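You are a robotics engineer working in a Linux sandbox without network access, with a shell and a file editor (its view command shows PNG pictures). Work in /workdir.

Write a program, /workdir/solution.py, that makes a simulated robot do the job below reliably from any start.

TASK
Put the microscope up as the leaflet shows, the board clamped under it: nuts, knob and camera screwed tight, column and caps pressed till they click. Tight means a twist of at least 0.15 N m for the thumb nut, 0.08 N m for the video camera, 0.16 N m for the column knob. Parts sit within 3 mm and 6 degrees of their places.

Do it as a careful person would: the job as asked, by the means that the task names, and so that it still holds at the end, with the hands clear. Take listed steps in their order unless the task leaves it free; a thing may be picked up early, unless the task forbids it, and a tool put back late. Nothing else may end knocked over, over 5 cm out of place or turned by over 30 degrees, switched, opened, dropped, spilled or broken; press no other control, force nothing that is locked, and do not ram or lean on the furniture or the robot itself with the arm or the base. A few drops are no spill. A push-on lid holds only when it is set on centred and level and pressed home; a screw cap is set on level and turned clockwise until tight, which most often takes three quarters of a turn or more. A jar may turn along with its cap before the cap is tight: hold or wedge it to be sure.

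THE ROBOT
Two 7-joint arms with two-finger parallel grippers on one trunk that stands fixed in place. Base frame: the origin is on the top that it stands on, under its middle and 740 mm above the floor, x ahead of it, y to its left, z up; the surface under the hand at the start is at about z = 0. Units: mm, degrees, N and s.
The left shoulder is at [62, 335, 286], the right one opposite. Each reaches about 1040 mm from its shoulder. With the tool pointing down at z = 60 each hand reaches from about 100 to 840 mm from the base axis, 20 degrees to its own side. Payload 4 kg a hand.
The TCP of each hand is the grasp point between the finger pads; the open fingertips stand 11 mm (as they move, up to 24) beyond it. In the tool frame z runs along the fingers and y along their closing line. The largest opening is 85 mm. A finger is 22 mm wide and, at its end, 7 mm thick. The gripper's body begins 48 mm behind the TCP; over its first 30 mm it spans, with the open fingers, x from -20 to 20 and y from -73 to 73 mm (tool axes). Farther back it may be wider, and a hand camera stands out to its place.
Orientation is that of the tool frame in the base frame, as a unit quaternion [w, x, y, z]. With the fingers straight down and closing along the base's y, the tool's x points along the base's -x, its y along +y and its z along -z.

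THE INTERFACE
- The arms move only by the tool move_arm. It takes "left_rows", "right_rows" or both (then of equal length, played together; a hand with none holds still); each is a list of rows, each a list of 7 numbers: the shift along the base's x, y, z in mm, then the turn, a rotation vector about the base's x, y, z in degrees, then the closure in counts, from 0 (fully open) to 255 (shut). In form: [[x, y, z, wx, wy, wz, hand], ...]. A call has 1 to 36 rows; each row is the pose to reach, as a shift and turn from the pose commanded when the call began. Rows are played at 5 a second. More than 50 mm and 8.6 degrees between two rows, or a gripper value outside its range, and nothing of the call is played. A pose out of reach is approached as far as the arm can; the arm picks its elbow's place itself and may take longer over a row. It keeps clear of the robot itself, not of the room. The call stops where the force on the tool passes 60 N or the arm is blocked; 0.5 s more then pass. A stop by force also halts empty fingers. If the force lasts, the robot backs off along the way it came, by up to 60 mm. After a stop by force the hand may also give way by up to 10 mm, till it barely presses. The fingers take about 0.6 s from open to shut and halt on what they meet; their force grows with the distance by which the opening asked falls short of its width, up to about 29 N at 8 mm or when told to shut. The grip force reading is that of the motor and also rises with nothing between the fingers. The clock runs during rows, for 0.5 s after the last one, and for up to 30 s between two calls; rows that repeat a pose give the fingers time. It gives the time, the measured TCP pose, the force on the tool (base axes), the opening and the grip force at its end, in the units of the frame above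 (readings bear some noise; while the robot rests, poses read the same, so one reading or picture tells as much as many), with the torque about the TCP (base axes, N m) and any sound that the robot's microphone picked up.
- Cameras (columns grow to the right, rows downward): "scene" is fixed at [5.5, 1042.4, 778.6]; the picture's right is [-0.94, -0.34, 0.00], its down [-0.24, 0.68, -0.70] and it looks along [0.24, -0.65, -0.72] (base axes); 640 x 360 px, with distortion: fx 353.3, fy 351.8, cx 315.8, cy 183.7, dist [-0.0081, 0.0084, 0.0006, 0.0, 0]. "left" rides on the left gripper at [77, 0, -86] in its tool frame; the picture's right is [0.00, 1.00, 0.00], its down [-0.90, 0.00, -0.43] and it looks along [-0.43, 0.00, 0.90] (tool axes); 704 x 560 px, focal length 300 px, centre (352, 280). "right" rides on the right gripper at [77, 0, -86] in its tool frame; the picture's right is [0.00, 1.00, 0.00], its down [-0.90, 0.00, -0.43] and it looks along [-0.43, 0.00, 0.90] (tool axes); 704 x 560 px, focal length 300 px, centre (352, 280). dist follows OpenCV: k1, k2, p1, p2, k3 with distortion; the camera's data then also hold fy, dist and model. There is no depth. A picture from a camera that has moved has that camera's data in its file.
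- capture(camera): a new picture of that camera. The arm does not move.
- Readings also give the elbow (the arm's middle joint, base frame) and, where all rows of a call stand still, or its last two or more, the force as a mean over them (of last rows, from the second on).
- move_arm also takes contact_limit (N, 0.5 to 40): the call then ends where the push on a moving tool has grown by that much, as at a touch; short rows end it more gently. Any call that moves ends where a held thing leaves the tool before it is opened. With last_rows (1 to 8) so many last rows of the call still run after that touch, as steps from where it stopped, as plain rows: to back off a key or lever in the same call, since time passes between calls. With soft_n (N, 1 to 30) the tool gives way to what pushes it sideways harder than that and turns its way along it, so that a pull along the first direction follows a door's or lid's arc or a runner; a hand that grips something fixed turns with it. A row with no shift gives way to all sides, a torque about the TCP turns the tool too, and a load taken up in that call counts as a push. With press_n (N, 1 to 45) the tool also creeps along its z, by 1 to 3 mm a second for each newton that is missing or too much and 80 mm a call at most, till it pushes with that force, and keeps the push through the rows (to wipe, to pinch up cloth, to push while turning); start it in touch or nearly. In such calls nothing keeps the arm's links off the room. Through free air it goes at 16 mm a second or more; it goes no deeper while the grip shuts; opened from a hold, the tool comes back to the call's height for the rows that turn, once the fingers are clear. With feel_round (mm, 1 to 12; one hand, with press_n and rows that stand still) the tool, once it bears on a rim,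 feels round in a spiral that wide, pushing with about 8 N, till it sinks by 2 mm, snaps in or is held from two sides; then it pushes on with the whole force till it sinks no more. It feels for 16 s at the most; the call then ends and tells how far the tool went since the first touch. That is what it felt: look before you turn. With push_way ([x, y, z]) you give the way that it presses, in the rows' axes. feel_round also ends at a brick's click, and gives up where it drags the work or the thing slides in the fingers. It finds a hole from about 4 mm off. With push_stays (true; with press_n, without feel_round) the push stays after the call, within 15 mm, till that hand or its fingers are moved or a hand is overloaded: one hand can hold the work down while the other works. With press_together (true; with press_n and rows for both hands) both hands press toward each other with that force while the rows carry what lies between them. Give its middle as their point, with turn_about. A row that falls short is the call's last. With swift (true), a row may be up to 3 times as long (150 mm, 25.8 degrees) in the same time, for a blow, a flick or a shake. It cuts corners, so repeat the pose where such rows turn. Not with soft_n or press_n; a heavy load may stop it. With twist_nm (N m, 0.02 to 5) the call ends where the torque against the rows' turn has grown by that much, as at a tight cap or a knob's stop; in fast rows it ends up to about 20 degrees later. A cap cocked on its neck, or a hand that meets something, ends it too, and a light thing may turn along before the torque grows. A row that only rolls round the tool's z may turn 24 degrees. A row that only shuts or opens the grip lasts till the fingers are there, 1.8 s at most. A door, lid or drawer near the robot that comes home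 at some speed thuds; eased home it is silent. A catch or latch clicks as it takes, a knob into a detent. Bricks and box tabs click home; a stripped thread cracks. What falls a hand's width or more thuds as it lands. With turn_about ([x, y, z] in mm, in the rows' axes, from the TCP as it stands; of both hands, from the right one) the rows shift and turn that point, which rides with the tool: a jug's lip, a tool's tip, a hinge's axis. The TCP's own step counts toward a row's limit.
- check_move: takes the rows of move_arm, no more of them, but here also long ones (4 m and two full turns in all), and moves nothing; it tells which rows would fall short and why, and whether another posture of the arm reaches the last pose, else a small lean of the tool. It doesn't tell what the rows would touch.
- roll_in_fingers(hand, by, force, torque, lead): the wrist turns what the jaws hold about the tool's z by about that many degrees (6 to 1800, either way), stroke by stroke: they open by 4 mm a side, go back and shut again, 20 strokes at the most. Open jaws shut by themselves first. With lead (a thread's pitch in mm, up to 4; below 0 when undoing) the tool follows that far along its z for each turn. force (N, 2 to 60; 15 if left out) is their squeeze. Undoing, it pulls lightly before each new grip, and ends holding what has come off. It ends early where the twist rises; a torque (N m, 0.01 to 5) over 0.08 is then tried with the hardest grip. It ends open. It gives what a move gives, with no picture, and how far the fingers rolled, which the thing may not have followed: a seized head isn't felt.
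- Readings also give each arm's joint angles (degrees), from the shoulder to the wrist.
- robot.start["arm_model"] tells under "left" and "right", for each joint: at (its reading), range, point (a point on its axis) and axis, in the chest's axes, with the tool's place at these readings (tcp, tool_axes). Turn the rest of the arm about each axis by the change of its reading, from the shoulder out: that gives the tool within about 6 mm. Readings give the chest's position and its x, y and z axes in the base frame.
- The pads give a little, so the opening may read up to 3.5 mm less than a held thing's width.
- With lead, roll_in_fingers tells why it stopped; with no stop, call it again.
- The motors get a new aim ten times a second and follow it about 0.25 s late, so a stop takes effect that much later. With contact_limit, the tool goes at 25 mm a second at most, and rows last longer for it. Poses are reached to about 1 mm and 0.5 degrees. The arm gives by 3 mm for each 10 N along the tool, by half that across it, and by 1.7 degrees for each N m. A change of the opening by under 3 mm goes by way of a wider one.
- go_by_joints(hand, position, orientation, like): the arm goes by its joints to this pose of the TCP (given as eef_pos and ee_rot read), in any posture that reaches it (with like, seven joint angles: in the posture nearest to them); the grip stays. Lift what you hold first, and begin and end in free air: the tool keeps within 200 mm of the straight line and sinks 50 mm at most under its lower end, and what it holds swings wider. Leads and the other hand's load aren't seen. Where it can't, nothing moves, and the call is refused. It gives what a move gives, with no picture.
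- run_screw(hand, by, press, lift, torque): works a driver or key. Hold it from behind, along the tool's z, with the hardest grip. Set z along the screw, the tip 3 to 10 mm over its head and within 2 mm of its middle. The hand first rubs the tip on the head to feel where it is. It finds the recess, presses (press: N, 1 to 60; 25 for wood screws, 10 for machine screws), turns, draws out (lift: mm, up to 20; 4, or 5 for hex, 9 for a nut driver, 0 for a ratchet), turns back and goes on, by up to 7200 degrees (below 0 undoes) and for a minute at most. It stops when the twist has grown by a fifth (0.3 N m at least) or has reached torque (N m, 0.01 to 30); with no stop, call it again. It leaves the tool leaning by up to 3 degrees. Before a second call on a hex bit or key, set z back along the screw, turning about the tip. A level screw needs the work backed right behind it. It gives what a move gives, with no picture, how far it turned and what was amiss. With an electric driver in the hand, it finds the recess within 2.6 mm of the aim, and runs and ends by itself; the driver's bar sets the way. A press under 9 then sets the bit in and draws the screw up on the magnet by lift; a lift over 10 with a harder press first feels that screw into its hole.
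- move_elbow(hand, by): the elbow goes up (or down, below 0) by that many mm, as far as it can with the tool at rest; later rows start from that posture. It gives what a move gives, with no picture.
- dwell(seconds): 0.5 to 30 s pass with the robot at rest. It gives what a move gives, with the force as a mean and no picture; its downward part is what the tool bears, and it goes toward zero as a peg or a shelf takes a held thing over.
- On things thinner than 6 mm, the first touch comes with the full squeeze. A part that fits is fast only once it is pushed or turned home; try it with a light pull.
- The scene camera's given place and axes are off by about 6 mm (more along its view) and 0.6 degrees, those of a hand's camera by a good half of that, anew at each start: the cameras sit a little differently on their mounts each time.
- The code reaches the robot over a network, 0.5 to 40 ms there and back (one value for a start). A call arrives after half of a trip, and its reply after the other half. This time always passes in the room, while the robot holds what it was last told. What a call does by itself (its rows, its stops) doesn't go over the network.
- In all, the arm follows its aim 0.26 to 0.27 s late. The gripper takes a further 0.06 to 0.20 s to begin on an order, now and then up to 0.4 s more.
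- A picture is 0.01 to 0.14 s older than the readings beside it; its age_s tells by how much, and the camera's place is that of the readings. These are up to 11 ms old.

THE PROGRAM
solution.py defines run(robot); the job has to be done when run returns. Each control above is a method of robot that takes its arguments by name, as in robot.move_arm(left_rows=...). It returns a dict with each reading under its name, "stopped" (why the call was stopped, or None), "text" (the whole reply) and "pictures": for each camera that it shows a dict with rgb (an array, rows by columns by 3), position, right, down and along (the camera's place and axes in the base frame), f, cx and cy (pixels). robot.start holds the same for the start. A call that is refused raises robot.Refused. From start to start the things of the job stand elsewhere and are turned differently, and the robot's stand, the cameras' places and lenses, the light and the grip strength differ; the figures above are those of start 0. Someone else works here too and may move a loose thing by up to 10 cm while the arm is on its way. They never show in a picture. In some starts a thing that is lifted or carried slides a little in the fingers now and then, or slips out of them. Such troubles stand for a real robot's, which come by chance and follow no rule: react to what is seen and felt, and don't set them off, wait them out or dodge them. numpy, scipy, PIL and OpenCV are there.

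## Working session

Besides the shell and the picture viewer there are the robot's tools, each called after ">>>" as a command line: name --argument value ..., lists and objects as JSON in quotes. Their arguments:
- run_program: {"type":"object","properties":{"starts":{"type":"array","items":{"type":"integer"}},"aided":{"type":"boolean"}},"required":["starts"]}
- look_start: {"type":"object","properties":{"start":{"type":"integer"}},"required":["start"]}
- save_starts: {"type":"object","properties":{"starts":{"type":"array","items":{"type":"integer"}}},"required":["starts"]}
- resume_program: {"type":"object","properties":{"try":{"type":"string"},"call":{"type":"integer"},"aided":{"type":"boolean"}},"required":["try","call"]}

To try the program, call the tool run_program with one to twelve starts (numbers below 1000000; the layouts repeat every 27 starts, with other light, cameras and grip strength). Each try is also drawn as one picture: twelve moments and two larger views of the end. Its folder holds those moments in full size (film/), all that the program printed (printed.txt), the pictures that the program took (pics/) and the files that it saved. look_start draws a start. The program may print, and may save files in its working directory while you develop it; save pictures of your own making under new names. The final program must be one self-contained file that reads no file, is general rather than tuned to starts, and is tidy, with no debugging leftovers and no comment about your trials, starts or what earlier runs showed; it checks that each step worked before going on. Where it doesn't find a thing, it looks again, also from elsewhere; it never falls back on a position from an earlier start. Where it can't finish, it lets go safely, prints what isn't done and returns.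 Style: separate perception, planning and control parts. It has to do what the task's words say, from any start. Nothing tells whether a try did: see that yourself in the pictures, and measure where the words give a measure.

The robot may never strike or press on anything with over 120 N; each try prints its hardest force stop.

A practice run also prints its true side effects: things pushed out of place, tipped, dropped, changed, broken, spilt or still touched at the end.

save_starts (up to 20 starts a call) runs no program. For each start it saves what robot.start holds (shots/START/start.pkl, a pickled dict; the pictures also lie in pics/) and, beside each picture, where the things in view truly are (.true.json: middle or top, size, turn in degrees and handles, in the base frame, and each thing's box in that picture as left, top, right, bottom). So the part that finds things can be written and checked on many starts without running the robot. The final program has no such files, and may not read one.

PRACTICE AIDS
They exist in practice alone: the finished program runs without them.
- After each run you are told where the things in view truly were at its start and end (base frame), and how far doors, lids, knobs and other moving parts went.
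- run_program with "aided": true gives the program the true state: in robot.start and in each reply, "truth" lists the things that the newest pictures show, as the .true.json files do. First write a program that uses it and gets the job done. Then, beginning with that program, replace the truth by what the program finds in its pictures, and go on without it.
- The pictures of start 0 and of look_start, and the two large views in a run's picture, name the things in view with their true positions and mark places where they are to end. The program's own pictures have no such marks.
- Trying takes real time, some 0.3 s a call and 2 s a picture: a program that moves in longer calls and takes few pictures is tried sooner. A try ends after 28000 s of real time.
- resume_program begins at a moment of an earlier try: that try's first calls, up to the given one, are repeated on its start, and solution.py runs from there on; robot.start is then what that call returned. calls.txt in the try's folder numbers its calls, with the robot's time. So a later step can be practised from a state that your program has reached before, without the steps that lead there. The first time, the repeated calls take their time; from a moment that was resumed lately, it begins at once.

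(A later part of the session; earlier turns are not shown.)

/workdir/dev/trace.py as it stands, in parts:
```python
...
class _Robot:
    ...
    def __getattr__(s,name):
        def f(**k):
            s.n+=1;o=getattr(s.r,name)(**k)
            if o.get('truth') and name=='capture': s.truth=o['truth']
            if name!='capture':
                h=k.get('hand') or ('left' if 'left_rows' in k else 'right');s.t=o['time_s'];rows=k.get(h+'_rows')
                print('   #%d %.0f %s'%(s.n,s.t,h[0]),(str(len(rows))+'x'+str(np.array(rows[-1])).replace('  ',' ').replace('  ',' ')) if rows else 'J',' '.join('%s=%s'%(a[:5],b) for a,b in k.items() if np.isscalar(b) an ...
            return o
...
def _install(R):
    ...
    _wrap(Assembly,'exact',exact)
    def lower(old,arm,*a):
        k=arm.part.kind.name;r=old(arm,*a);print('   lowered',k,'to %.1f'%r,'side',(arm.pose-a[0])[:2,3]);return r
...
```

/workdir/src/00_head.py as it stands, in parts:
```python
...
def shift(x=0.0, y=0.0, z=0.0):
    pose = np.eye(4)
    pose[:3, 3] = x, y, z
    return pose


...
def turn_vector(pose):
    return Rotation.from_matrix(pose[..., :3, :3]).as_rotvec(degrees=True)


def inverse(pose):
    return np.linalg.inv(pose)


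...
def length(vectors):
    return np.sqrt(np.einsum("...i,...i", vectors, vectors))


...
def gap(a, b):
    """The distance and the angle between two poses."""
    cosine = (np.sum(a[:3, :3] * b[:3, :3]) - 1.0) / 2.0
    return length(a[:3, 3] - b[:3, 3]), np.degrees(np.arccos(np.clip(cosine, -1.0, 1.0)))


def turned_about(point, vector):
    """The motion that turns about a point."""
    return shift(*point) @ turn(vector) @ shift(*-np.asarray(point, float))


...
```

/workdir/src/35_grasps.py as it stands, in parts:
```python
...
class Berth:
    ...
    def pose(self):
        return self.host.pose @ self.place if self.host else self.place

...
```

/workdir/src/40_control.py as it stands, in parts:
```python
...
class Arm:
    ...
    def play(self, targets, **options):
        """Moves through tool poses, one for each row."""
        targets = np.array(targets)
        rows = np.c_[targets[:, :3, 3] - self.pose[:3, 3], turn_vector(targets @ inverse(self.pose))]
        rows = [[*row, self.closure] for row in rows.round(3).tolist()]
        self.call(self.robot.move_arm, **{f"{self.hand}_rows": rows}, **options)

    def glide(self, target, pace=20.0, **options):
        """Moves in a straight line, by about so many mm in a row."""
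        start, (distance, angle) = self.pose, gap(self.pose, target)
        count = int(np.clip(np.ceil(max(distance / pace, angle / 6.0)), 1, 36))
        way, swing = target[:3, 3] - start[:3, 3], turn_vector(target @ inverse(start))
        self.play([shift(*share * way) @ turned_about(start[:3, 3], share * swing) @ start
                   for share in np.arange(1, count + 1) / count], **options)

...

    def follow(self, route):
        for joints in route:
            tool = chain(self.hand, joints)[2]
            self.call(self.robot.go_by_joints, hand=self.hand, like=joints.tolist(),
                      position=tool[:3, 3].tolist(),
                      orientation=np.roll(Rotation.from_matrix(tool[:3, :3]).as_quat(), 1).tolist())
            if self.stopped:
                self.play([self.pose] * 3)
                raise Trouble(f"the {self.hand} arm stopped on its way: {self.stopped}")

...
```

```bash
cd /workdir && cat src/35_grasps.py; cat dev/lib.py
```

```text
STAND_OFF = 70.0            # from where the hand looks at a part before it takes it
HOVER = 42.0                # how far over its goal a part is held while the hand looks at both
LEAST_ROOM = 1.2
STEEPEST = 68.0
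LONGEST_STROKE = 140
FAIR, DEAR = 6.5, 20.0      # costs of one transfer
REGRASP = 2.5               # the cost of setting a part down and taking it up again
TILTS = (np.arange(0, 360, 90)[:, None] + (0, 7, 15, 25, 35, 45, 55, 65, 75, 83)).ravel()


@dataclass(eq=False)
class Berth:
    """A place out of which a part is lifted straight up, or into which it is lowered."""
    kind: Kind
    place: np.ndarray       # in the host's frame, if there is a host
    host: Thing = None
    travel: float = 3.0     # the height over the place at which part and berth first meet
    step: Step = None       # the step that is done once the part is here

    @property
    def pose(self):
        return self.host.pose @ self.place if self.host else self.place

    @property
    def thread(self):
        return self.step.thread if self.step else None

    @property
    def floor(self):
        """The height that the fingertips stay above."""
        if self.host:
            return self.pose[2, 3] + self.kind.finger_floor
        return max(carry(self.pose, self.kind.corners)[:, 2].min() + 0.4, 1.2)

    @property
    def lie(self):
        """The row that gives the height of the part's own points over that floor."""
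        return tuple((self.pose[2] - (0, 0, 0, self.floor)).round(3))


@dataclass(eq=False)
class Grasp:
    tool: np.ndarray        # in the part's frame
    width: float
    cost: float = 0.0


@dataclass
class Stance:
    """How an arm stands while the part that it holds is in a berth."""
    likeness: np.ndarray    # the part's turn against the berth
    joints: np.ndarray
    opening: float          # of the fingers as they come or leave
    cost: float
    stroke: float = 0.0     # how far the hand can turn the part clockwise from here


@dataclass
class Transfer:
    part: Thing
    hand: str
    grasp: Grasp
    take: Stance
    source: Berth
    goal: Berth
    cost: float


def tool_places(grip, tool, ups):
    """Places for a tool that is turned in one way, with its pads on a grip and above the floors.

    Each of the ups gives a point's height over one floor."""
    tip, poses = fingertip(grip.width), []
    axes = ups[:, :3] @ (grip.frame @ tool)[:3, :3]
    reach = grip.breadth / 2 - 9
    sideways = np.r_[0, -4, 4, between([-reach], [reach], 14)[:, 0] if reach > 8 else []]
    top = max(grip.high - 12, (grip.low + grip.high) / 2)
    heights = np.r_[np.arange(top, max(grip.low, top - 60), -18), top + 4, top + 8, top + 11]
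    for margin, x, z in itertools.product((0.0, 4.4), sideways, heights):
        pose = grip.frame @ shift(x, 0, z) @ tool @ shift(z=10 - tip)
        for up, along in zip(ups, axes * (1, 0, 1)):
            lowest = up @ pose @ (0, 0, tip, 1) - abs(along[0]) * PAD_WIDTH / 2
            pose, margin = pose @ shift(*along * max(0.0, margin - lowest)), 0.0
        if all(length(pose[:3, 3] - other[:3, 3]) > 1.5 for other in poses):
            poses.append(pose)
    return poses


def looseness(kind, grip, tool, ups):
    """A cost for pads that cover little of a grip or are far from the centre of gravity."""
    tip = fingertip(grip.width)
    face = lattice(np.linspace(-0.5, 0.5, 41) * grip.breadth, [0],
                   np.linspace(grip.low, grip.high, 31))
    on_pad = carry(inverse(tool) @ grip.frame, face)
    on_pad = on_pad[(np.abs(on_pad[:, 0]) < PAD_WIDTH / 2 - 1)
                    & (on_pad[:, 2] < tip - 0.5) & (on_pad[:, 2] > tip - PAD_LENGTH)]
    if len(on_pad) < 3 or tip - on_pad[:, 2].min() < 2.5:
        return np.inf
    middle, bite = on_pad.mean(0), tip - on_pad[:, 2].min()
    lever = length(np.cross(carry(tool, middle) - kind.centre, ups[:, :3])).max()
    return 8 / bite + 3 / length(on_pad.std(0)) + (middle[0] / 6) ** 2 + (lever / 40) ** 2


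@lru_cache(maxsize=32)
def grasps_for(kind, *lies):
    """The ways to hold a part that suit each of its lies, the best first."""
    ups, grasps = np.array(lies), []
    for grip, tool in itertools.product(kind.grips, spin(TILTS, 1) @ DOWN):
        axes = ups[:, :3] @ (grip.frame @ tool)[:3, :3]
        tilts = angle_between(axes, -Z)
        if tilts.max() < STEEPEST and np.abs(axes[:, 1]).max() < 0.35:
            cost = grip.cost + np.sum((tilts / 45) ** 2 + tilts / 60)
            for pose in tool_places(grip, tool, ups):
                loose = looseness(kind, grip, pose, ups)
                grasps += [Grasp(pose @ flip, grip.width, cost + loose) for flip in spin((0, 180))]
    return sorted(grasps, key=lambda grasp: grasp.cost)


@lru_cache(maxsize=4096)
def clears_its_part(kind, grasp):
    balls = hand_balls(round(grasp.width + 6))
    middles = carry(grasp.tool @ np.array([shift(z=-back) for back in (0, 10, 25)]), balls[:, :3])
    return (kind.skin_tree.query(middles, distance_upper_bound=62)[0] - balls[:, 3]).min() > 0.8


def awkwardness(joints):
    """A cost for postures near the joints' limits or with a straight elbow or wrist."""
    near_limits = np.sum(np.maximum(0, 1 - slack(joints) / 18) ** 2, -1)
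    straight_wrist = np.maximum(0, 1 - np.abs(joints[..., 5]) / 22) ** 2
    cost = 2 * near_limits + 4 * straight_wrist + np.abs(joints[..., [4, 6]]).sum(-1) / 400
    return np.where(slack(joints).min(-1) > 1, cost, np.inf)


def tightness(room):
    """A cost for having little room."""
    return np.where(room > LEAST_ROOM, 4 * np.maximum(0.0, 1 - room / 14) ** 2, np.inf)


def is_upright(pose):
    return abs(pose[2, 2]) > 0.9


def within_reach(hand, berth):
    return length((berth.pose[:3, 3] - SHOULDER[hand])[:2]) < 960


def lean_from(one, other, kind):
    """How far a part has to be tipped to get from one lie into another."""
    return angle_between((one @ kind.likenesses)[:, 2, :3], other[2, :3]).min()


class Approach:
    """Finds how one hand can come at one berth."""

    def __init__(self, room, hand, berth, part):
        self.hand, self.berth = hand, berth
        self.obstacles = Obstacles(room, hand, without=[part], floor=berth.floor)
        self.best_stance = cache(self.best_stance)

    def room_at(self, tools, joints, opening):
        return self.obstacles.room_for_arm(joints, opening, tools=tools).min()

    def stroke_from(self, tool, joints, opening):
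        """How far the hand can swing clockwise round the berth's axis."""
        angles, pose = np.arange(0, LONGEST_STROKE + 1, 10), self.berth.pose
        tools = pose @ spin(-angles) @ inverse(pose) @ tool
        track = [joints]
        for tool in tools[1:]:
            track.append(posture_near(self.hand, tool, track[-1]))
        track = np.array(track)
        fine = ((awkwardness(track) < 3.5)
                & (np.abs(np.diff(track, axis=0, prepend=track[:1])).max(1) < 25)
                & (self.obstacles.room_for_arm(track, opening, tools=tools) > LEAST_ROOM))
        return angles[max(0, np.cumprod(fine).sum() - 1)]

    def best_stance(self, grasp):
        berth, best, least = self.berth, None, np.inf
        likenesses = berth.kind.likenesses if is_upright(berth.pose) else np.eye(4)[None]
        tools = berth.pose @ likenesses @ grasp.tool
        seated = postures(self.hand, tools)
        if np.isinf(awkwardness(seated)).all():
            return None
        costs = tightness(self.obstacles.room_for_hand(tools, grasp.width))
        if np.isinf(costs).all():
            return None
        outward = [tools @ shift(z=-back) for back in (0, 8, 20, 40, STAND_OFF)]
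        upward = [shift(z=rise) @ tools for rise in np.linspace(0, berth.travel + HOVER, 5)]
        tools = np.stack(outward + upward, 1)
        joints = posture_near(self.hand, tools[:, None], seated[:, :, None])
        awkward = awkwardness(joints).max(-1)
        costs = costs[:, None] + awkward
        for k, wrist in zip(*np.unravel_index(np.argsort(costs, None), costs.shape)):
            if costs[k, wrist] >= least:
                break
            way, track = tools[k], joints[k, wrist]
            shut = self.room_at(way[5:], track[5:], grasp.width)
            for spare, cost in ((8.0, 0.0), (5.0, 0.3), (3.0, 1.0)) if shut > LEAST_ROOM else ():
                opening = grasp.width + 2 * spare
                room = min(shut, self.room_at(way[:5], track[:5], opening))
                cost += awkward[k, wrist] + tightness(room)
                if cost < least:
                    stroke = (self.stroke_from(way[0], track[0], opening) if berth.thread
                              else LONGEST_STROKE)
                    cost += 2 * (LONGEST_STROKE / max(stroke, 1) - 1)
                    if stroke >= 40 and cost < least:
                        best = Stance(likenesses[k], track[0], opening, cost, stroke)
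                        least = 0.8 * cost - 0.1
                if room == shut:
                    break
        return best


class Planner:
    """Plans the transfers of one part. The hands come with a cost for using each."""

    def __init__(self, room, hands, part):
        self.room, self.hands, self.part = room, hands, part
        self.source = Berth(part.kind, part.pose)
        self.approach = cache(lambda hand, berth: Approach(room, hand, berth, part))

    def transfer(self, source, goal, budget):
        """The best way from one berth to another in a single grasp, if any is cheap enough."""
        kind, best = self.part.kind, None
        hands = [hand for hand in self.hands if within_reach(hand, source) and within_reach(hand, goal)]
        for grasp, hand in itertools.product(grasps_for(kind, source.lie, goal.lie), hands):
            cost = self.hands[hand] + grasp.cost
            take = (cost < budget and clears_its_part(kind, grasp)
                    and self.approach(hand, source).best_stance(grasp))
            put = take and cost + take.cost < budget and self.approach(hand, goal).best_stance(grasp)
            if put and cost + take.cost + put.cost < budget:
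                best = Transfer(self.part, hand, grasp, take, source, goal, cost + take.cost + put.cost)
                budget = 0.9 * best.cost - 0.1
        return best

    def first_of(self, count, source, goal, budget):
        """The first of so many transfers from one berth to another, with the cost of them all."""
        if count == 1:
            return self.transfer(source, goal, min(budget, DEAR))
        best = None
        for stopover in self.stopovers if self.transfer(goal, goal, DEAR) else ():
            first = self.transfer(source, stopover, min(budget - 2 * REGRASP, DEAR))
            onward = first and self.first_of(count - 1, stopover, goal, budget - first.cost - REGRASP)
            if onward:
                best = replace(first, cost=first.cost + REGRASP + onward.cost)
                budget = 0.9 * best.cost
                if best.cost < FAIR * count:
                    break
        return best

    def free_spots(self, count):
        """Places on the table with much room round them, where both hands reach if that can be."""
        spots = lattice(np.arange(120, 620, 20.0), np.arange(-700, 900, 20.0), [0.0])
        space = cKDTree(self.room.points([self.part])[:, :2]).query(spots[:, :2])[0]
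        space = np.minimum(space, self.room.table.depth_of(spots)) - self.part.kind.radius
        merit = np.minimum(space, 60.0)
        for shoulder in SHOULDER.values():
            merit -= 0.2 * np.maximum(0, np.abs(length(spots[:, :2] - shoulder[:2]) - 480) - 190)
        chosen = []
        for spot in spots[space > 8][np.argsort(-merit[space > 8])]:
            if len(chosen) < count and all(length(spot - other) > 120 for other in chosen):
                chosen.append(spot)
        return chosen

    @cached_property
    def stopovers(self):
        """Berths in which the part can be left, to be taken up anew."""
        room, kind, lie, berths = self.room, self.part.kind, self.part.pose, []
        for host in room.things if kind is LAMP else ():
            for place, yaw in itertools.product(LAMP_SOCKETS.get(host.kind, ()), (0, 180, 90, 270)):
                berth = Berth(kind, shift(*place) @ spin(yaw), host, 16.5)
                others = cKDTree(room.points([self.part, host]))
                if others.query(Thing(kind, berth.pose).points)[0].min() > 6:
                    berths.append(berth)
        usual = kind.usual_rests[0]
        rests = sorted(kind.rests, key=lambda rest: lean_from(rest, lie, kind) if kind.found_lying
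                       else lean_from(rest, usual, kind) + lean_from(rest, lie, kind) / 2)
        for rest, spot in itertools.product(rests[:1 if kind.found_lying or lie[2, 2] > 0.9 else 2],
                                            self.free_spots(3)):
            rest = min(rest @ kind.likenesses, key=lambda alike: angle_between(alike[2, :3], lie[2, :3]))
            rest = shift(*-carry(rest, kind.centre)[:2]) @ rest
            yaws = np.arange(0, 360 / (kind.symmetry if is_upright(rest) else 1), 60)
            berths += [Berth(kind, shift(*spot) @ yaw @ rest) for yaw in spin(yaws)]
        return berths


def plan_transfer(room, hands, parts, goal):
    """Which of the parts to take and where to bring it: to the goal, or else to a stopover."""
    planners, best = [Planner(room, hands, part) for part in parts], None
    for count in (1, 2, 3):
        for planner in planners:
            if count == 1 or not best or best.cost > FAIR * count:
                best = planner.first_of(count, planner.source, goal, best.cost if best else np.inf) or best
        if best and best.cost < FAIR * (count + 1):
            break
    return best
import glob,pickle,time,sys,os,json
for _f in sorted(glob.glob('/workdir/src/[0-9]*.py')): exec(compile(open(_f).read(),_f,'exec'))
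np.set_printoptions(precision=2,suppress=True,linewidth=170)
def tile(ims,cols):
    H=max(i.shape[0] for i in ims);W=max(i.shape[1] for i in ims)
    ims=[np.pad(i,((0,H-i.shape[0]),(0,W-i.shape[1]),(0,0))) for i in ims]
    while len(ims)%cols: ims.append(ims[0]*0)
    return np.vstack([np.hstack(ims[i:i+cols]) for i in range(0,len(ims),cols)])
class FakeArm:
    def __init__(s,h,t): s.hand=h;s.joints,s.pose,s.opening=t
def recfile(s): return sorted(glob.glob(f'/workdir/runs/*_start{s}/rec.pkl'))[-1]
def load_rec(s,tags=('start','survey','end')):
    cams={n:Camera() for n in('scene',*HANDS)};views=[]
    for n,p,tag,st in pickle.load(open(recfile(s),'rb')):
        if tag not in tags: continue
        p=dict(p,rgb=cv2.imdecode(p['rgb'],1));arms={h:FakeArm(h,t) for h,t in st.items()}
        v=view_without_robot(p,cams[n],arms.values(),arms.get(n));v.name=n;v.tag=tag
        if cams[n].table_colour is None: cams[n].table_colour=table_colour_in([v])
        v.find_table();views.append(v)
    return views,cams
def masked(v,f=.4):
    im=v.rgb[:,:,::-1].copy();im[v.table,1]=200;im[v.free==0]//=2
    return cv2.resize(im,None,fx=f,fy=f,interpolation=cv2.INTER_AREA)
def save(im,n='a'): cv2.imwrite(f'/workdir/view/{n}.png',im)
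KN={'microscope foot':FOOT,'small screen':FULL_RACK,**{k.name:k for k in LAID_OUT}}
def true_things(s):
    out={}
    for f in glob.glob(f'/workdir/shots/{s%27}/pics/*.true.json'):
        d=json.load(open(f))
        for t in (d['things'] if 'things' in d else d['truth']):
            if t['name'] in KN: out[t['name'],tuple(t['centre'])]=t
    return [truth_thing(t) for t in out.values()]
def truth_thing(t):
    k=KN[t['name']];c=(SCREEN if k is FULL_RACK else k).corners;m=(c.min(0)+c.max(0))/2
    return Thing(k,shift(*t['centre'][:2],k.found_at)@spin(t['yaw'])@shift(-m[0],-m[1]))
def draw(v,things,im=None,col=(0,255,0)):
    im=v.rgb[:,:,::-1].copy() if im is None else im
    for t in things:
        for q in v.project(outline([t],v,(),2)[0]): im[int(q[1]+.5),int(q[0]+.5)]=col
    return im
def crop(v,t,size=200,things=None,label='',r=None):
    c=v.project(t.centre);r=r or max(20,1.5*t.kind.radius*300/max(50,carry(inverse(v.pose),t.centre)[2]));k=size/2/r
    M=np.array([[k,0,size/2-k*c[0]],[0,k,size/2-k*c[1]]]);im=cv2.warpAffine(v.rgb[:,:,::-1].copy(),M,(size,size),flags=cv2.INTER_CUBIC)
    im=(255*(im/255.)**.7).astype(np.uint8)
    for u in ([t] if things is None else things):
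        for q in v.project(outline([u],v,(),(3+3*(size>=500))/k)[0])@M[:,:2].T+M[:,2]: cv2.circle(im,(int(q[0]+.5),int(q[1]+.5)),int(size>=500),(255,0,255),-1)
    cv2.putText(im,label,(2,12),0,.4,(0,255,255),1);return im
def load_found(s,views=True):
    T,E,tb,cl=pickle.load(open(f'/workdir/dev/found/{s}.pkl','rb'));table=Table.__new__(Table);vars(table).update(tb);V=None;table.clutter=cl
    if views:
        V,c=load_rec(s);V=[v for v in V if v.name!='scene']
        for h in HANDS: c[h].error=E[h];c[h].calibrated=True
        for v in V: v.apply_calibration()
    return [Thing(KN[n],p) for n,p in T],V,table
def plan_view(T,tb,cl,k=.3):
    im=np.zeros((int(1300*k),int(2400*k),3),np.uint8);f=lambda P:(np.clip((1000-P[:,0])*k,0,im.shape[0]-1).astype(int),np.clip((1300-P[:,1])*k,0,im.shape[1]-1).astype(int))
    im[f(cl)]=np.c_[cl[:,2]*0+90,np.clip(cl[:,2]*3,0,255),np.clip(cl[:,2]*3-255,0,255)];im=cv2.dilate(im,np.ones((3,3)))
    for t in T: im[f(t.points)]=255
    c=np.array([[tb.low[0],tb.low[1]],[tb.low[0],tb.high[1]],[tb.high[0],tb.high[1]],[tb.high[0],tb.low[1]]])@tb.axes.T
    cv2.polylines(im,[np.array(f(c)[::-1]).T.astype(np.int32)],True,(0,0,255));return im
exec(open('/workdir/dev/trace.py').read().split('def _wrap')[0]);np.set_printoptions(precision=2)
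class Run:
    def __init__(s,name): s.d=glob.glob(f'/workdir/runs/{name}')[0]+'/rec/';s.cache={}
    def load(s,f):
        u=_U(open(s.d+f+'.pkl','rb'));u.view=s.view;return u.load()
    def view(s,n,cam=None):
        name,p,st,c,truth=s.load(f'v{n}');arms={h:FakeArm(h,t) for h,t in st.items()}
        v=view_without_robot(dict(p,rgb=cv2.imdecode(p['rgb'],1)),cam[name] if cam else c,arms.values(),arms.get(name))
        if v.camera.table_colour is None: v.camera.table_colour=table_colour_in([v])
        v.find_table();v.truth=truth;v.name=name;v.number=n;v.arm=arms.get(name);return v
    def states(s): return sorted(int(f.split('state')[-1][:-4]) for f in glob.glob(s.d+'state*'))
    def state(s,k): return s.load('state%d'%s.states()[k])
def rect(v,T,x0,x1,y0,y1,s,g=5):
    xs,ys=np.meshgrid(np.arange(x0,x1,1/s),np.arange(y1,y0,-1/s));u=v.project(carry(T,np.c_[xs.ravel(),ys.ravel(),0*xs.ravel()])).reshape(*xs.shape,2).astype(np.float32)
    im=cv2.remap(v.rgb[:,:,::-1].copy(),u,None,cv2.INTER_CUBIC)
    for a in range(-(-x0//g)*g,x1,g):
        for b in range(-(-y0//g)*g,y1,g): cv2.circle(im,(int((a-x0)*s),int((y1-b)*s)),1 if a and b else 2,(0,255,0),-1)
        if a%(2*g)==0: cv2.putText(im,str(a),(int((a-x0)*s)-8,10),0,.35,(0,0,255))
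    return im
```

```bash
cd /workdir && python - <<'E'
import re
p='src/40_control.py';s=open(p).read()
old=s[s.index("    def glide(self"):s.index("    def follow(self")]
new='''    def toward(self, target, share):
        """The pose that lies a share of the straight way to a target."""
        way, swing = (target - self.pose)[:3, 3], turn_vector(target @ inverse(self.pose))
        return shift(*share * way) @ turned_about(self.pose[:3, 3], share * swing) @ self.pose

    def glide(self, target, pace=20.0, **options):
        """Moves in a straight line, by about so many mm in a row."""
        distance, angle = gap(self.pose, target)
        count = int(np.clip(np.ceil(max(distance / pace, angle / 6.0)), 1, 36))
        self.play([self.toward(target, (row + 1) / count) for row in range(count)], **options)

    def rise(self, by, pace=20.0, **options):
        self.glide(shift(z=by) @ self.pose, pace, **options)

    def settle(self, target, within=0.35):
        """Takes out what the joints' friction has left of the way to a pose."""
        for leeway in np.linspace(within, 2 * within, 8):
            if length((target - self.pose)[:3, 3] * (1, 1, 0.4)) < leeway > gap(self.pose, target)[1]:
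                return
            self.play([self.toward(target, 0.65)])

'''
s=s.replace(old,new);open(p,'w').write(s)
p='dev/trace.py';s=open(p).read()
s=s.replace("(o.get('stopped') or '')[-110:].replace('force on the tool changed by as much as was asked','TOUCH')","('TOUCH' if 'as much as was asked' in (o.get('stopped') or '') else 'TWIST' if 'torque grew' in (o.get('stopped') or '') else (o.get('stopped') or '')[-110:])")
open(p,'w').write(s)
E
./mk
```

```text
(no output)
```

>>> run_program --starts '[7]'

```text
start 7: the program ran to its end; ended at 174 s after 85 calls; force stops 0; side effects: scope stage is still touched; picture: runs/020_start7/film.png
truly, at the start (base frame, mm): microscope foot middle [217.0, 94.0, 20.0], turned 90.0 degrees; stage plate middle [220.0, 302.0, 6.0], turned 11.0 degrees; logic board middle [265.0, 413.0, 15.0], turned -60.0 degrees; board clamp middle [357.0, 351.0, 5.0], turned 46.0 degrees; column spacer middle [319.0, 299.0, 12.0], turned 175.0 degrees; column spacer middle [131.0, 452.0, 12.0], turned -117.0 degrees; ring light middle [250.0, -111.0, 12.0], turned -84.0 degrees; lens arm middle [111.0, -80.0, 15.0], turned -94.0 degrees; zoom lens middle [358.0, -274.0, 38.0], turned -115.0 degrees; screen bracket middle [372.0, -64.0, 10.0], turned -87.0 degrees; small screen middle [458.0, -220.0, 55.0], turned -95.0 degrees; side lamp middle [403.0, 183.0, 9.0], turned -125.0 degrees; side lamp middle [512.0, -159.0, 8.0], turned -179.0 degrees; thumb nut middle [337.0, 67.0, 7.0], turned 46.0 degrees; dimmer cap middle [426.0, 544.0, 8.0], turned -76.0 degrees; thumb nut middle [462.0, 264.0, 7.0], turned 73.0 degrees
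truly, at the end (base frame, mm): microscope foot middle [217.0, 94.0, 20.0], turned 90.0 degrees; stage plate middle [231.0, 94.0, 89.0], turned 90.0 degrees; logic board middle [265.0, 413.0, 15.0], turned -60.0 degrees; board clamp middle [357.0, 351.0, 5.0], turned 46.0 degrees; column spacer middle [319.0, 299.0, 12.0], turned 175.0 degrees; ring light middle [250.0, -111.0, 12.0], turned -84.0 degrees; lens arm middle [111.0, -80.0, 15.0], turned -94.0 degrees; zoom lens middle [358.0, -274.0, 38.0], turned -115.0 degrees; screen bracket middle [372.0, -64.0, 10.0], turned -87.0 degrees; small screen middle [458.0, -220.0, 55.0], turned -95.0 degrees; side lamp middle [403.0, 183.0, 9.0], turned -125.0 degrees; side lamp middle [512.0, -159.0, 8.0], turned -179.0 degrees; thumb nut middle [337.0, 67.0, 7.0], turned 46.0 degrees; dimmer cap middle [426.0, 544.0, 8.0], turned -76.0 degrees; thumb nut middle [462.0, 264.0, 7.0], turned 73.0 degrees; dimmer cap middle [386.0, 36.0, 8.0], turned 143.0 degrees
TypeError: _install.<locals>.lower() got an unexpected keyword argument 'feel'
END t 174 cpu 40
```

```bash
cd /workdir && sed -i 's/def lower(old,arm,\*a):/def lower(old,arm,*a,**kw):/; s/r=old(arm,\*a);print(.   lowered/r=old(arm,*a,**kw);print('"'"'   lowered/' dev/trace.py && grep -n "def lower" -A2 dev/trace.py && grep "==" runs/020_start7/log.txt && ./mk
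```

```text
49:    def lower(old,arm,*a,**kw):
50-        k=arm.part.kind.name;r=old(arm,*a,**kw);print('   lowered',k,'to %.1f'%r,'side',(arm.pose-a[0])[:2,3]);return r
51-    _wrap(G,'lower_into',lower)
== stage plate call 65 t 102 cpu 39
```

>>> run_program --starts '[7]'

```text
start 7: the program ran to its end; ended at 977 s after 533 calls; force stops 0; side effects: scope column is still touched; picture: runs/021_start7/film.png
truly, at the start (base frame, mm): microscope foot middle [217.0, 94.0, 20.0], turned 90.0 degrees; stage plate middle [220.0, 302.0, 6.0], turned 11.0 degrees; logic board middle [265.0, 413.0, 15.0], turned -60.0 degrees; board clamp middle [357.0, 351.0, 5.0], turned 46.0 degrees; column spacer middle [319.0, 299.0, 12.0], turned 175.0 degrees; column spacer middle [131.0, 452.0, 12.0], turned -117.0 degrees; ring light middle [250.0, -111.0, 12.0], turned -84.0 degrees; lens arm middle [111.0, -80.0, 15.0], turned -94.0 degrees; zoom lens middle [358.0, -274.0, 38.0], turned -115.0 degrees; screen bracket middle [372.0, -64.0, 10.0], turned -87.0 degrees; small screen middle [458.0, -220.0, 55.0], turned -95.0 degrees; side lamp middle [403.0, 183.0, 9.0], turned -125.0 degrees; side lamp middle [512.0, -159.0, 8.0], turned -179.0 degrees; thumb nut middle [337.0, 67.0, 7.0], turned 46.0 degrees; dimmer cap middle [426.0, 544.0, 8.0], turned -76.0 degrees; thumb nut middle [462.0, 264.0, 7.0], turned 73.0 degrees
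truly, at the end (base frame, mm): microscope foot middle [219.0, 93.0, 20.0], turned 89.0 degrees; stage plate middle [234.0, 93.0, 20.0], turned 89.0 degrees; logic board middle [234.0, 93.0, 25.0], turned 89.0 degrees; board clamp middle [234.0, 132.0, 27.0], turned 89.0 degrees; column spacer middle [319.0, 299.0, 12.0], turned 175.0 degrees; board clamp middle [234.0, 54.0, 27.0], turned -91.0 degrees; ring light middle [250.0, -111.0, 12.0], turned -84.0 degrees; lens arm middle [111.0, -80.0, 15.0], turned -94.0 degrees; zoom lens middle [358.0, -274.0, 38.0], turned -115.0 degrees; screen bracket middle [372.0, -64.0, 10.0], turned -87.0 degrees; small screen middle [458.0, -220.0, 55.0], turned -95.0 degrees; side lamp middle [403.0, 183.0, 9.0], turned -125.0 degrees; side lamp middle [512.0, -159.0, 8.0], turned -179.0 degrees; thumb nut middle [235.0, 135.0, 38.0], turned 47.0 degrees; dimmer cap middle [275.0, 20.0, 22.0], turned -156.0 degrees; thumb nut middle [234.0, 51.0, 38.0], turned 52.0 degrees
Not done: column, lower spacer, ring light, lens arm, upper spacer, screen bracket, column knob, zoom lens, video camera, right side lamp, left side lamp, screen.
END t 976 cpu 54
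```

```bash
cd /workdir && grep -v "^   #" runs/021_start7/log.txt | cut -c1-200
```

```text
== stage plate call 65 t 103 cpu 41
  PLAN stage plate  right cost 2.9 w 54 z [   0.    0. -100.] tip [4.  0.  1.2] from [220.3 303.1   4.3] 0s
   again v31 stage plate True marks 0.68 0.67 delta [-0.8  0.8 -0.   0.   0.  -0. ]
   held v32 stage plate True marks 0.70 0.70 0.69 0.70 delta [ 0.3  0.4 -0.9  0.2 -0.3 -0.1]
   measure v32 foot True marks 0.69 0.13 delta [ 0.2  0.2 -0.   0.   0.  -0.3]
   lowered stage plate to -0.3 side [1.1 0.7]
   measure v33 foot True marks 0.66 delta [-0.1 -0.1 -0.   0.  -0.   0.2]
   sits v33 stage plate True marks 0.65 0.65 delta [-0.7  0.5 -0.5  0.1 -0.5 -0.3]
stage plate: done
== logic board call 95 t 189 cpu 42
  PLAN logic board  right cost 5.7 w 28 z [-26.   0. -97.] tip [-2.6  0.   3.2] from [264.8 414.3  14.1] 0s
   again v34 logic board True marks 0.74 0.38 0.74 delta [ 1.3 -0.5 -0.  -0.  -0.   0.2]
   held v35 logic board True marks 0.58 0.58 0.58 0.58 delta [ 0.8 -0.  -0.1  0.  -4.6 -0. ]
   measure v35 foot True marks 0.68 delta [ 0.6 -0.6 -0.  -0.   0.  -0. ]
   exact stage plate [ 0.3  0.  -0.  -0.   0.1 -0.2]
   lowered logic board to 0.8 side [-0.3  0.1]
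   measure v36 foot True marks 0.72 0.09 delta [-0.3 -0.1 -0.  -0.  -0.  -0. ]
   exact stage plate [ 0.3 -0.1 -0.1 -0.  -0.1 -0.1]
   sits v36 logic board True marks 0.67 0.67 delta [-0.2 -0.1 -0.   0.   0.3  0. ]
logic board: done
== right board clamp call 121 t 236 cpu 44
  PLAN right board clamp  right cost 2.7 w 16 z [ 12.   0. -99.] tip [1.2 0.  5.6] from [358.8 353.1   5.2] 0s
   again v37 board clamp True marks 0.77 0.58 0.78 delta [ 0.1 -0.4 -0.  -0.   0.   0.7]
   held v38 board clamp True marks 0.70 0.73 0.73 0.72 delta [-0.5 -0.1 -0.6 -0.1  2.1 -0.1]
   measure v38 foot True marks 0.70 0.27 delta [-0.3  0.4 -0.   0.   0.   0.1]
   lowered board clamp to -0.0 side [-1.   0.3]
   measure v39 foot True marks 0.66 0.13 delta [ 0.1  0.3 -0.   0.  -0.   0.1]
   sits v39 board clamp True marks 0.64 0.65 delta [ 0.3  0.4 -0.1 -0.   0.3  0.1]
right board clamp: done
== left board clamp call 147 t 274 cpu 45
  PLAN left board clamp  left cost 5.4 w 16 z [ 12.   0. -99.] tip [1.2 0.  5.6] from [215.4 512.1   5.2] 0s
   again v40 board clamp True marks 0.74 0.60 0.74 delta [ 0.8  1.  -0.   0.   0.   0. ]
   held v41 board clamp True marks 0.51 0.36 0.46 0.07 delta [-0.6  0.1  1.6  0.1  2.9 -0.2]
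   measure v41 foot True marks 0.70 delta [-0.9 -0.3 -0.   0.  -0.  -0. ]
   lowered board clamp to 1.5 side [0.1 0.3]
   measure v42 foot True marks 0.63 delta [ 0.5 -0.1 -0.  -0.  -0.   0.1]
   sits v42 board clamp True marks 0.60 0.61 delta [ 0.6  0.2  0.3 -0.2  0.8 -0.4]
left board clamp: done
== right thumb nut call 176 t 327 cpu 46
  PLAN right thumb nut  right cost 2.4 w 24 z [   0.    0. -100.] tip [0.  0.  2.5] from [337.4  67.5   7.1] 1s
   again v43 thumb nut True marks 0.84 0.85 delta [ 0.2  0.4 -0.  -0.  -0.   0. ]
   held v44 thumb nut True marks 0.73 0.73 0.74 0.74 delta [-0.3  0.3  0.6  2.1  2.1  0. ]
   measure v44 foot True marks 0.79 0.07 delta [ 0.4 -0.2 -0.   0.  -0.  -0.2]
   lowered thumb nut to -0.7 side [-0.   0.3]
   measure v45 foot True marks 0.69 delta [-1.   0.1 -0.   0.  -0.  -0.1]
   sits v45 thumb nut True marks 0.78 0.81 delta [ 0.4 -0.3 -0.2 -0.1  0.1 -0. ]
   measure v46 foot True marks 0.73 delta [ 1.  -0.3 -0.  -0.  -0.   0. ]
right thumb nut: done
== left thumb nut call 315 t 585 cpu 49
  PLAN left thumb nut  right cost 2.0 w 24 z [   0.    0. -100.] tip [-0.   0.   2.5] from [463.  265.1   7.1] 0s
   again v47 thumb nut True marks 0.83 0.86 delta [-0.1  0.2 -0.  -0.  -0.   0. ]
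   held v48 thumb nut True marks 0.81 0.73 0.81 0.77 delta [-0.4  0.  -4.  -0.6  1.8 -0. ]
   measure v48 foot True marks 0.66 delta [ 0.8  0.2 -0.   0.  -0.   0.3]
   lowered thumb nut to 0.2 side [0.  0.3]
   measure v49 foot True marks 0.73 0.45 delta [-1.4  0.6 -0.   0.   0.  -0. ]
   sits v49 thumb nut True marks 0.82 0.83 delta [ 0.3  0.4 -0.2 -0.4  0.2 -0. ]
   measure v50 foot True marks 0.70 delta [ 1.2 -1.  -0.   0.  -0.  -0.1]
left thumb nut: done
== right dimmer cap call 449 t 829 cpu 50
  PLAN right dimmer cap  right cost 1.7 w 22 z [   0.    0. -100.] tip [0.  0.  3.5] from [386.3  36.2   7.8] 0s
   again v51 dimmer cap True marks 0.92 0.91 delta [-0.2 -0.6 -0.   0.   0.   0. ]
   held v52 dimmer cap True marks 0.56 0.57 0.56 0.54 delta [-0.4  0.3  2.3  1.8  1.7  0. ]
   measure v52 foot True marks 0.82 delta [-0.9 -0.2 -0.  -0.   0.   0.2]
   lowered dimmer cap to 1.3 side [ 4.  -3.6]
   measure v53 foot True marks 0.77 0.19 delta [-1.6 -2.   0.  -0.   0.  -1.1]
   sits v53 dimmer cap True marks 0.89 0.88 delta [-0.7 -0.1 -0.2  0.2 -0.2 -0. ]
right dimmer cap: done
== left dimmer cap call 475 t 883 cpu 51
  PLAN left dimmer cap  left cost 2.2 w 22 z [   0.    0. -100.] tip [-0.   0.   3.5] from [426.1 543.6   7.8] 0s
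   again v54 dimmer cap True marks 0.91 0.91 delta [-0.9 -0.2 -0.  -0.  -0.   0. ]
   held v55 dimmer cap True marks 0.40 0.40 0.41 0.42 delta [ 0.1 -0.2 -0.8 -0.4 -0.8  0. ]
   measure v55 foot True marks 0.67 0.20 delta [-0.6  1.4 -0.  -0.   0.  -0.3]
   lowered dimmer cap to -0.2 side [-0.3  2.1]
   measure v56 foot True marks 0.58 0.27 delta [ 0.7 -0.2 -0.  -0.   0.   0.1]
   sits v56 dimmer cap True marks 0.84 0.84 delta [-0.4  0.1 -0.1 -0.  -0.1  0. ]
left dimmer cap: done
== column call 511 t 941 cpu 52
  PLAN column  left cost 5.1 w 24 z [  0.  71. -71.] tip [-0.  -0.8 65. ] from [441.9 418.    8.3] 0s
   again v57 column True marks 0.86 0.83 delta [-0.   2.6  0.3  1.3 -0.1 -0.5]
column: a move of the left arm was refused: it found no way there; nothing moved
Giving up: the left arm has no clear way.
Giving up: a move of the left arm was refused: it found no way there; nothing moved.
Not done: column, lower spacer, ring light, lens arm, upper spacer, screen bracket, column knob, zoom lens, video camera, right side lamp, left side lamp, screen.
END t 976 cpu 54
```

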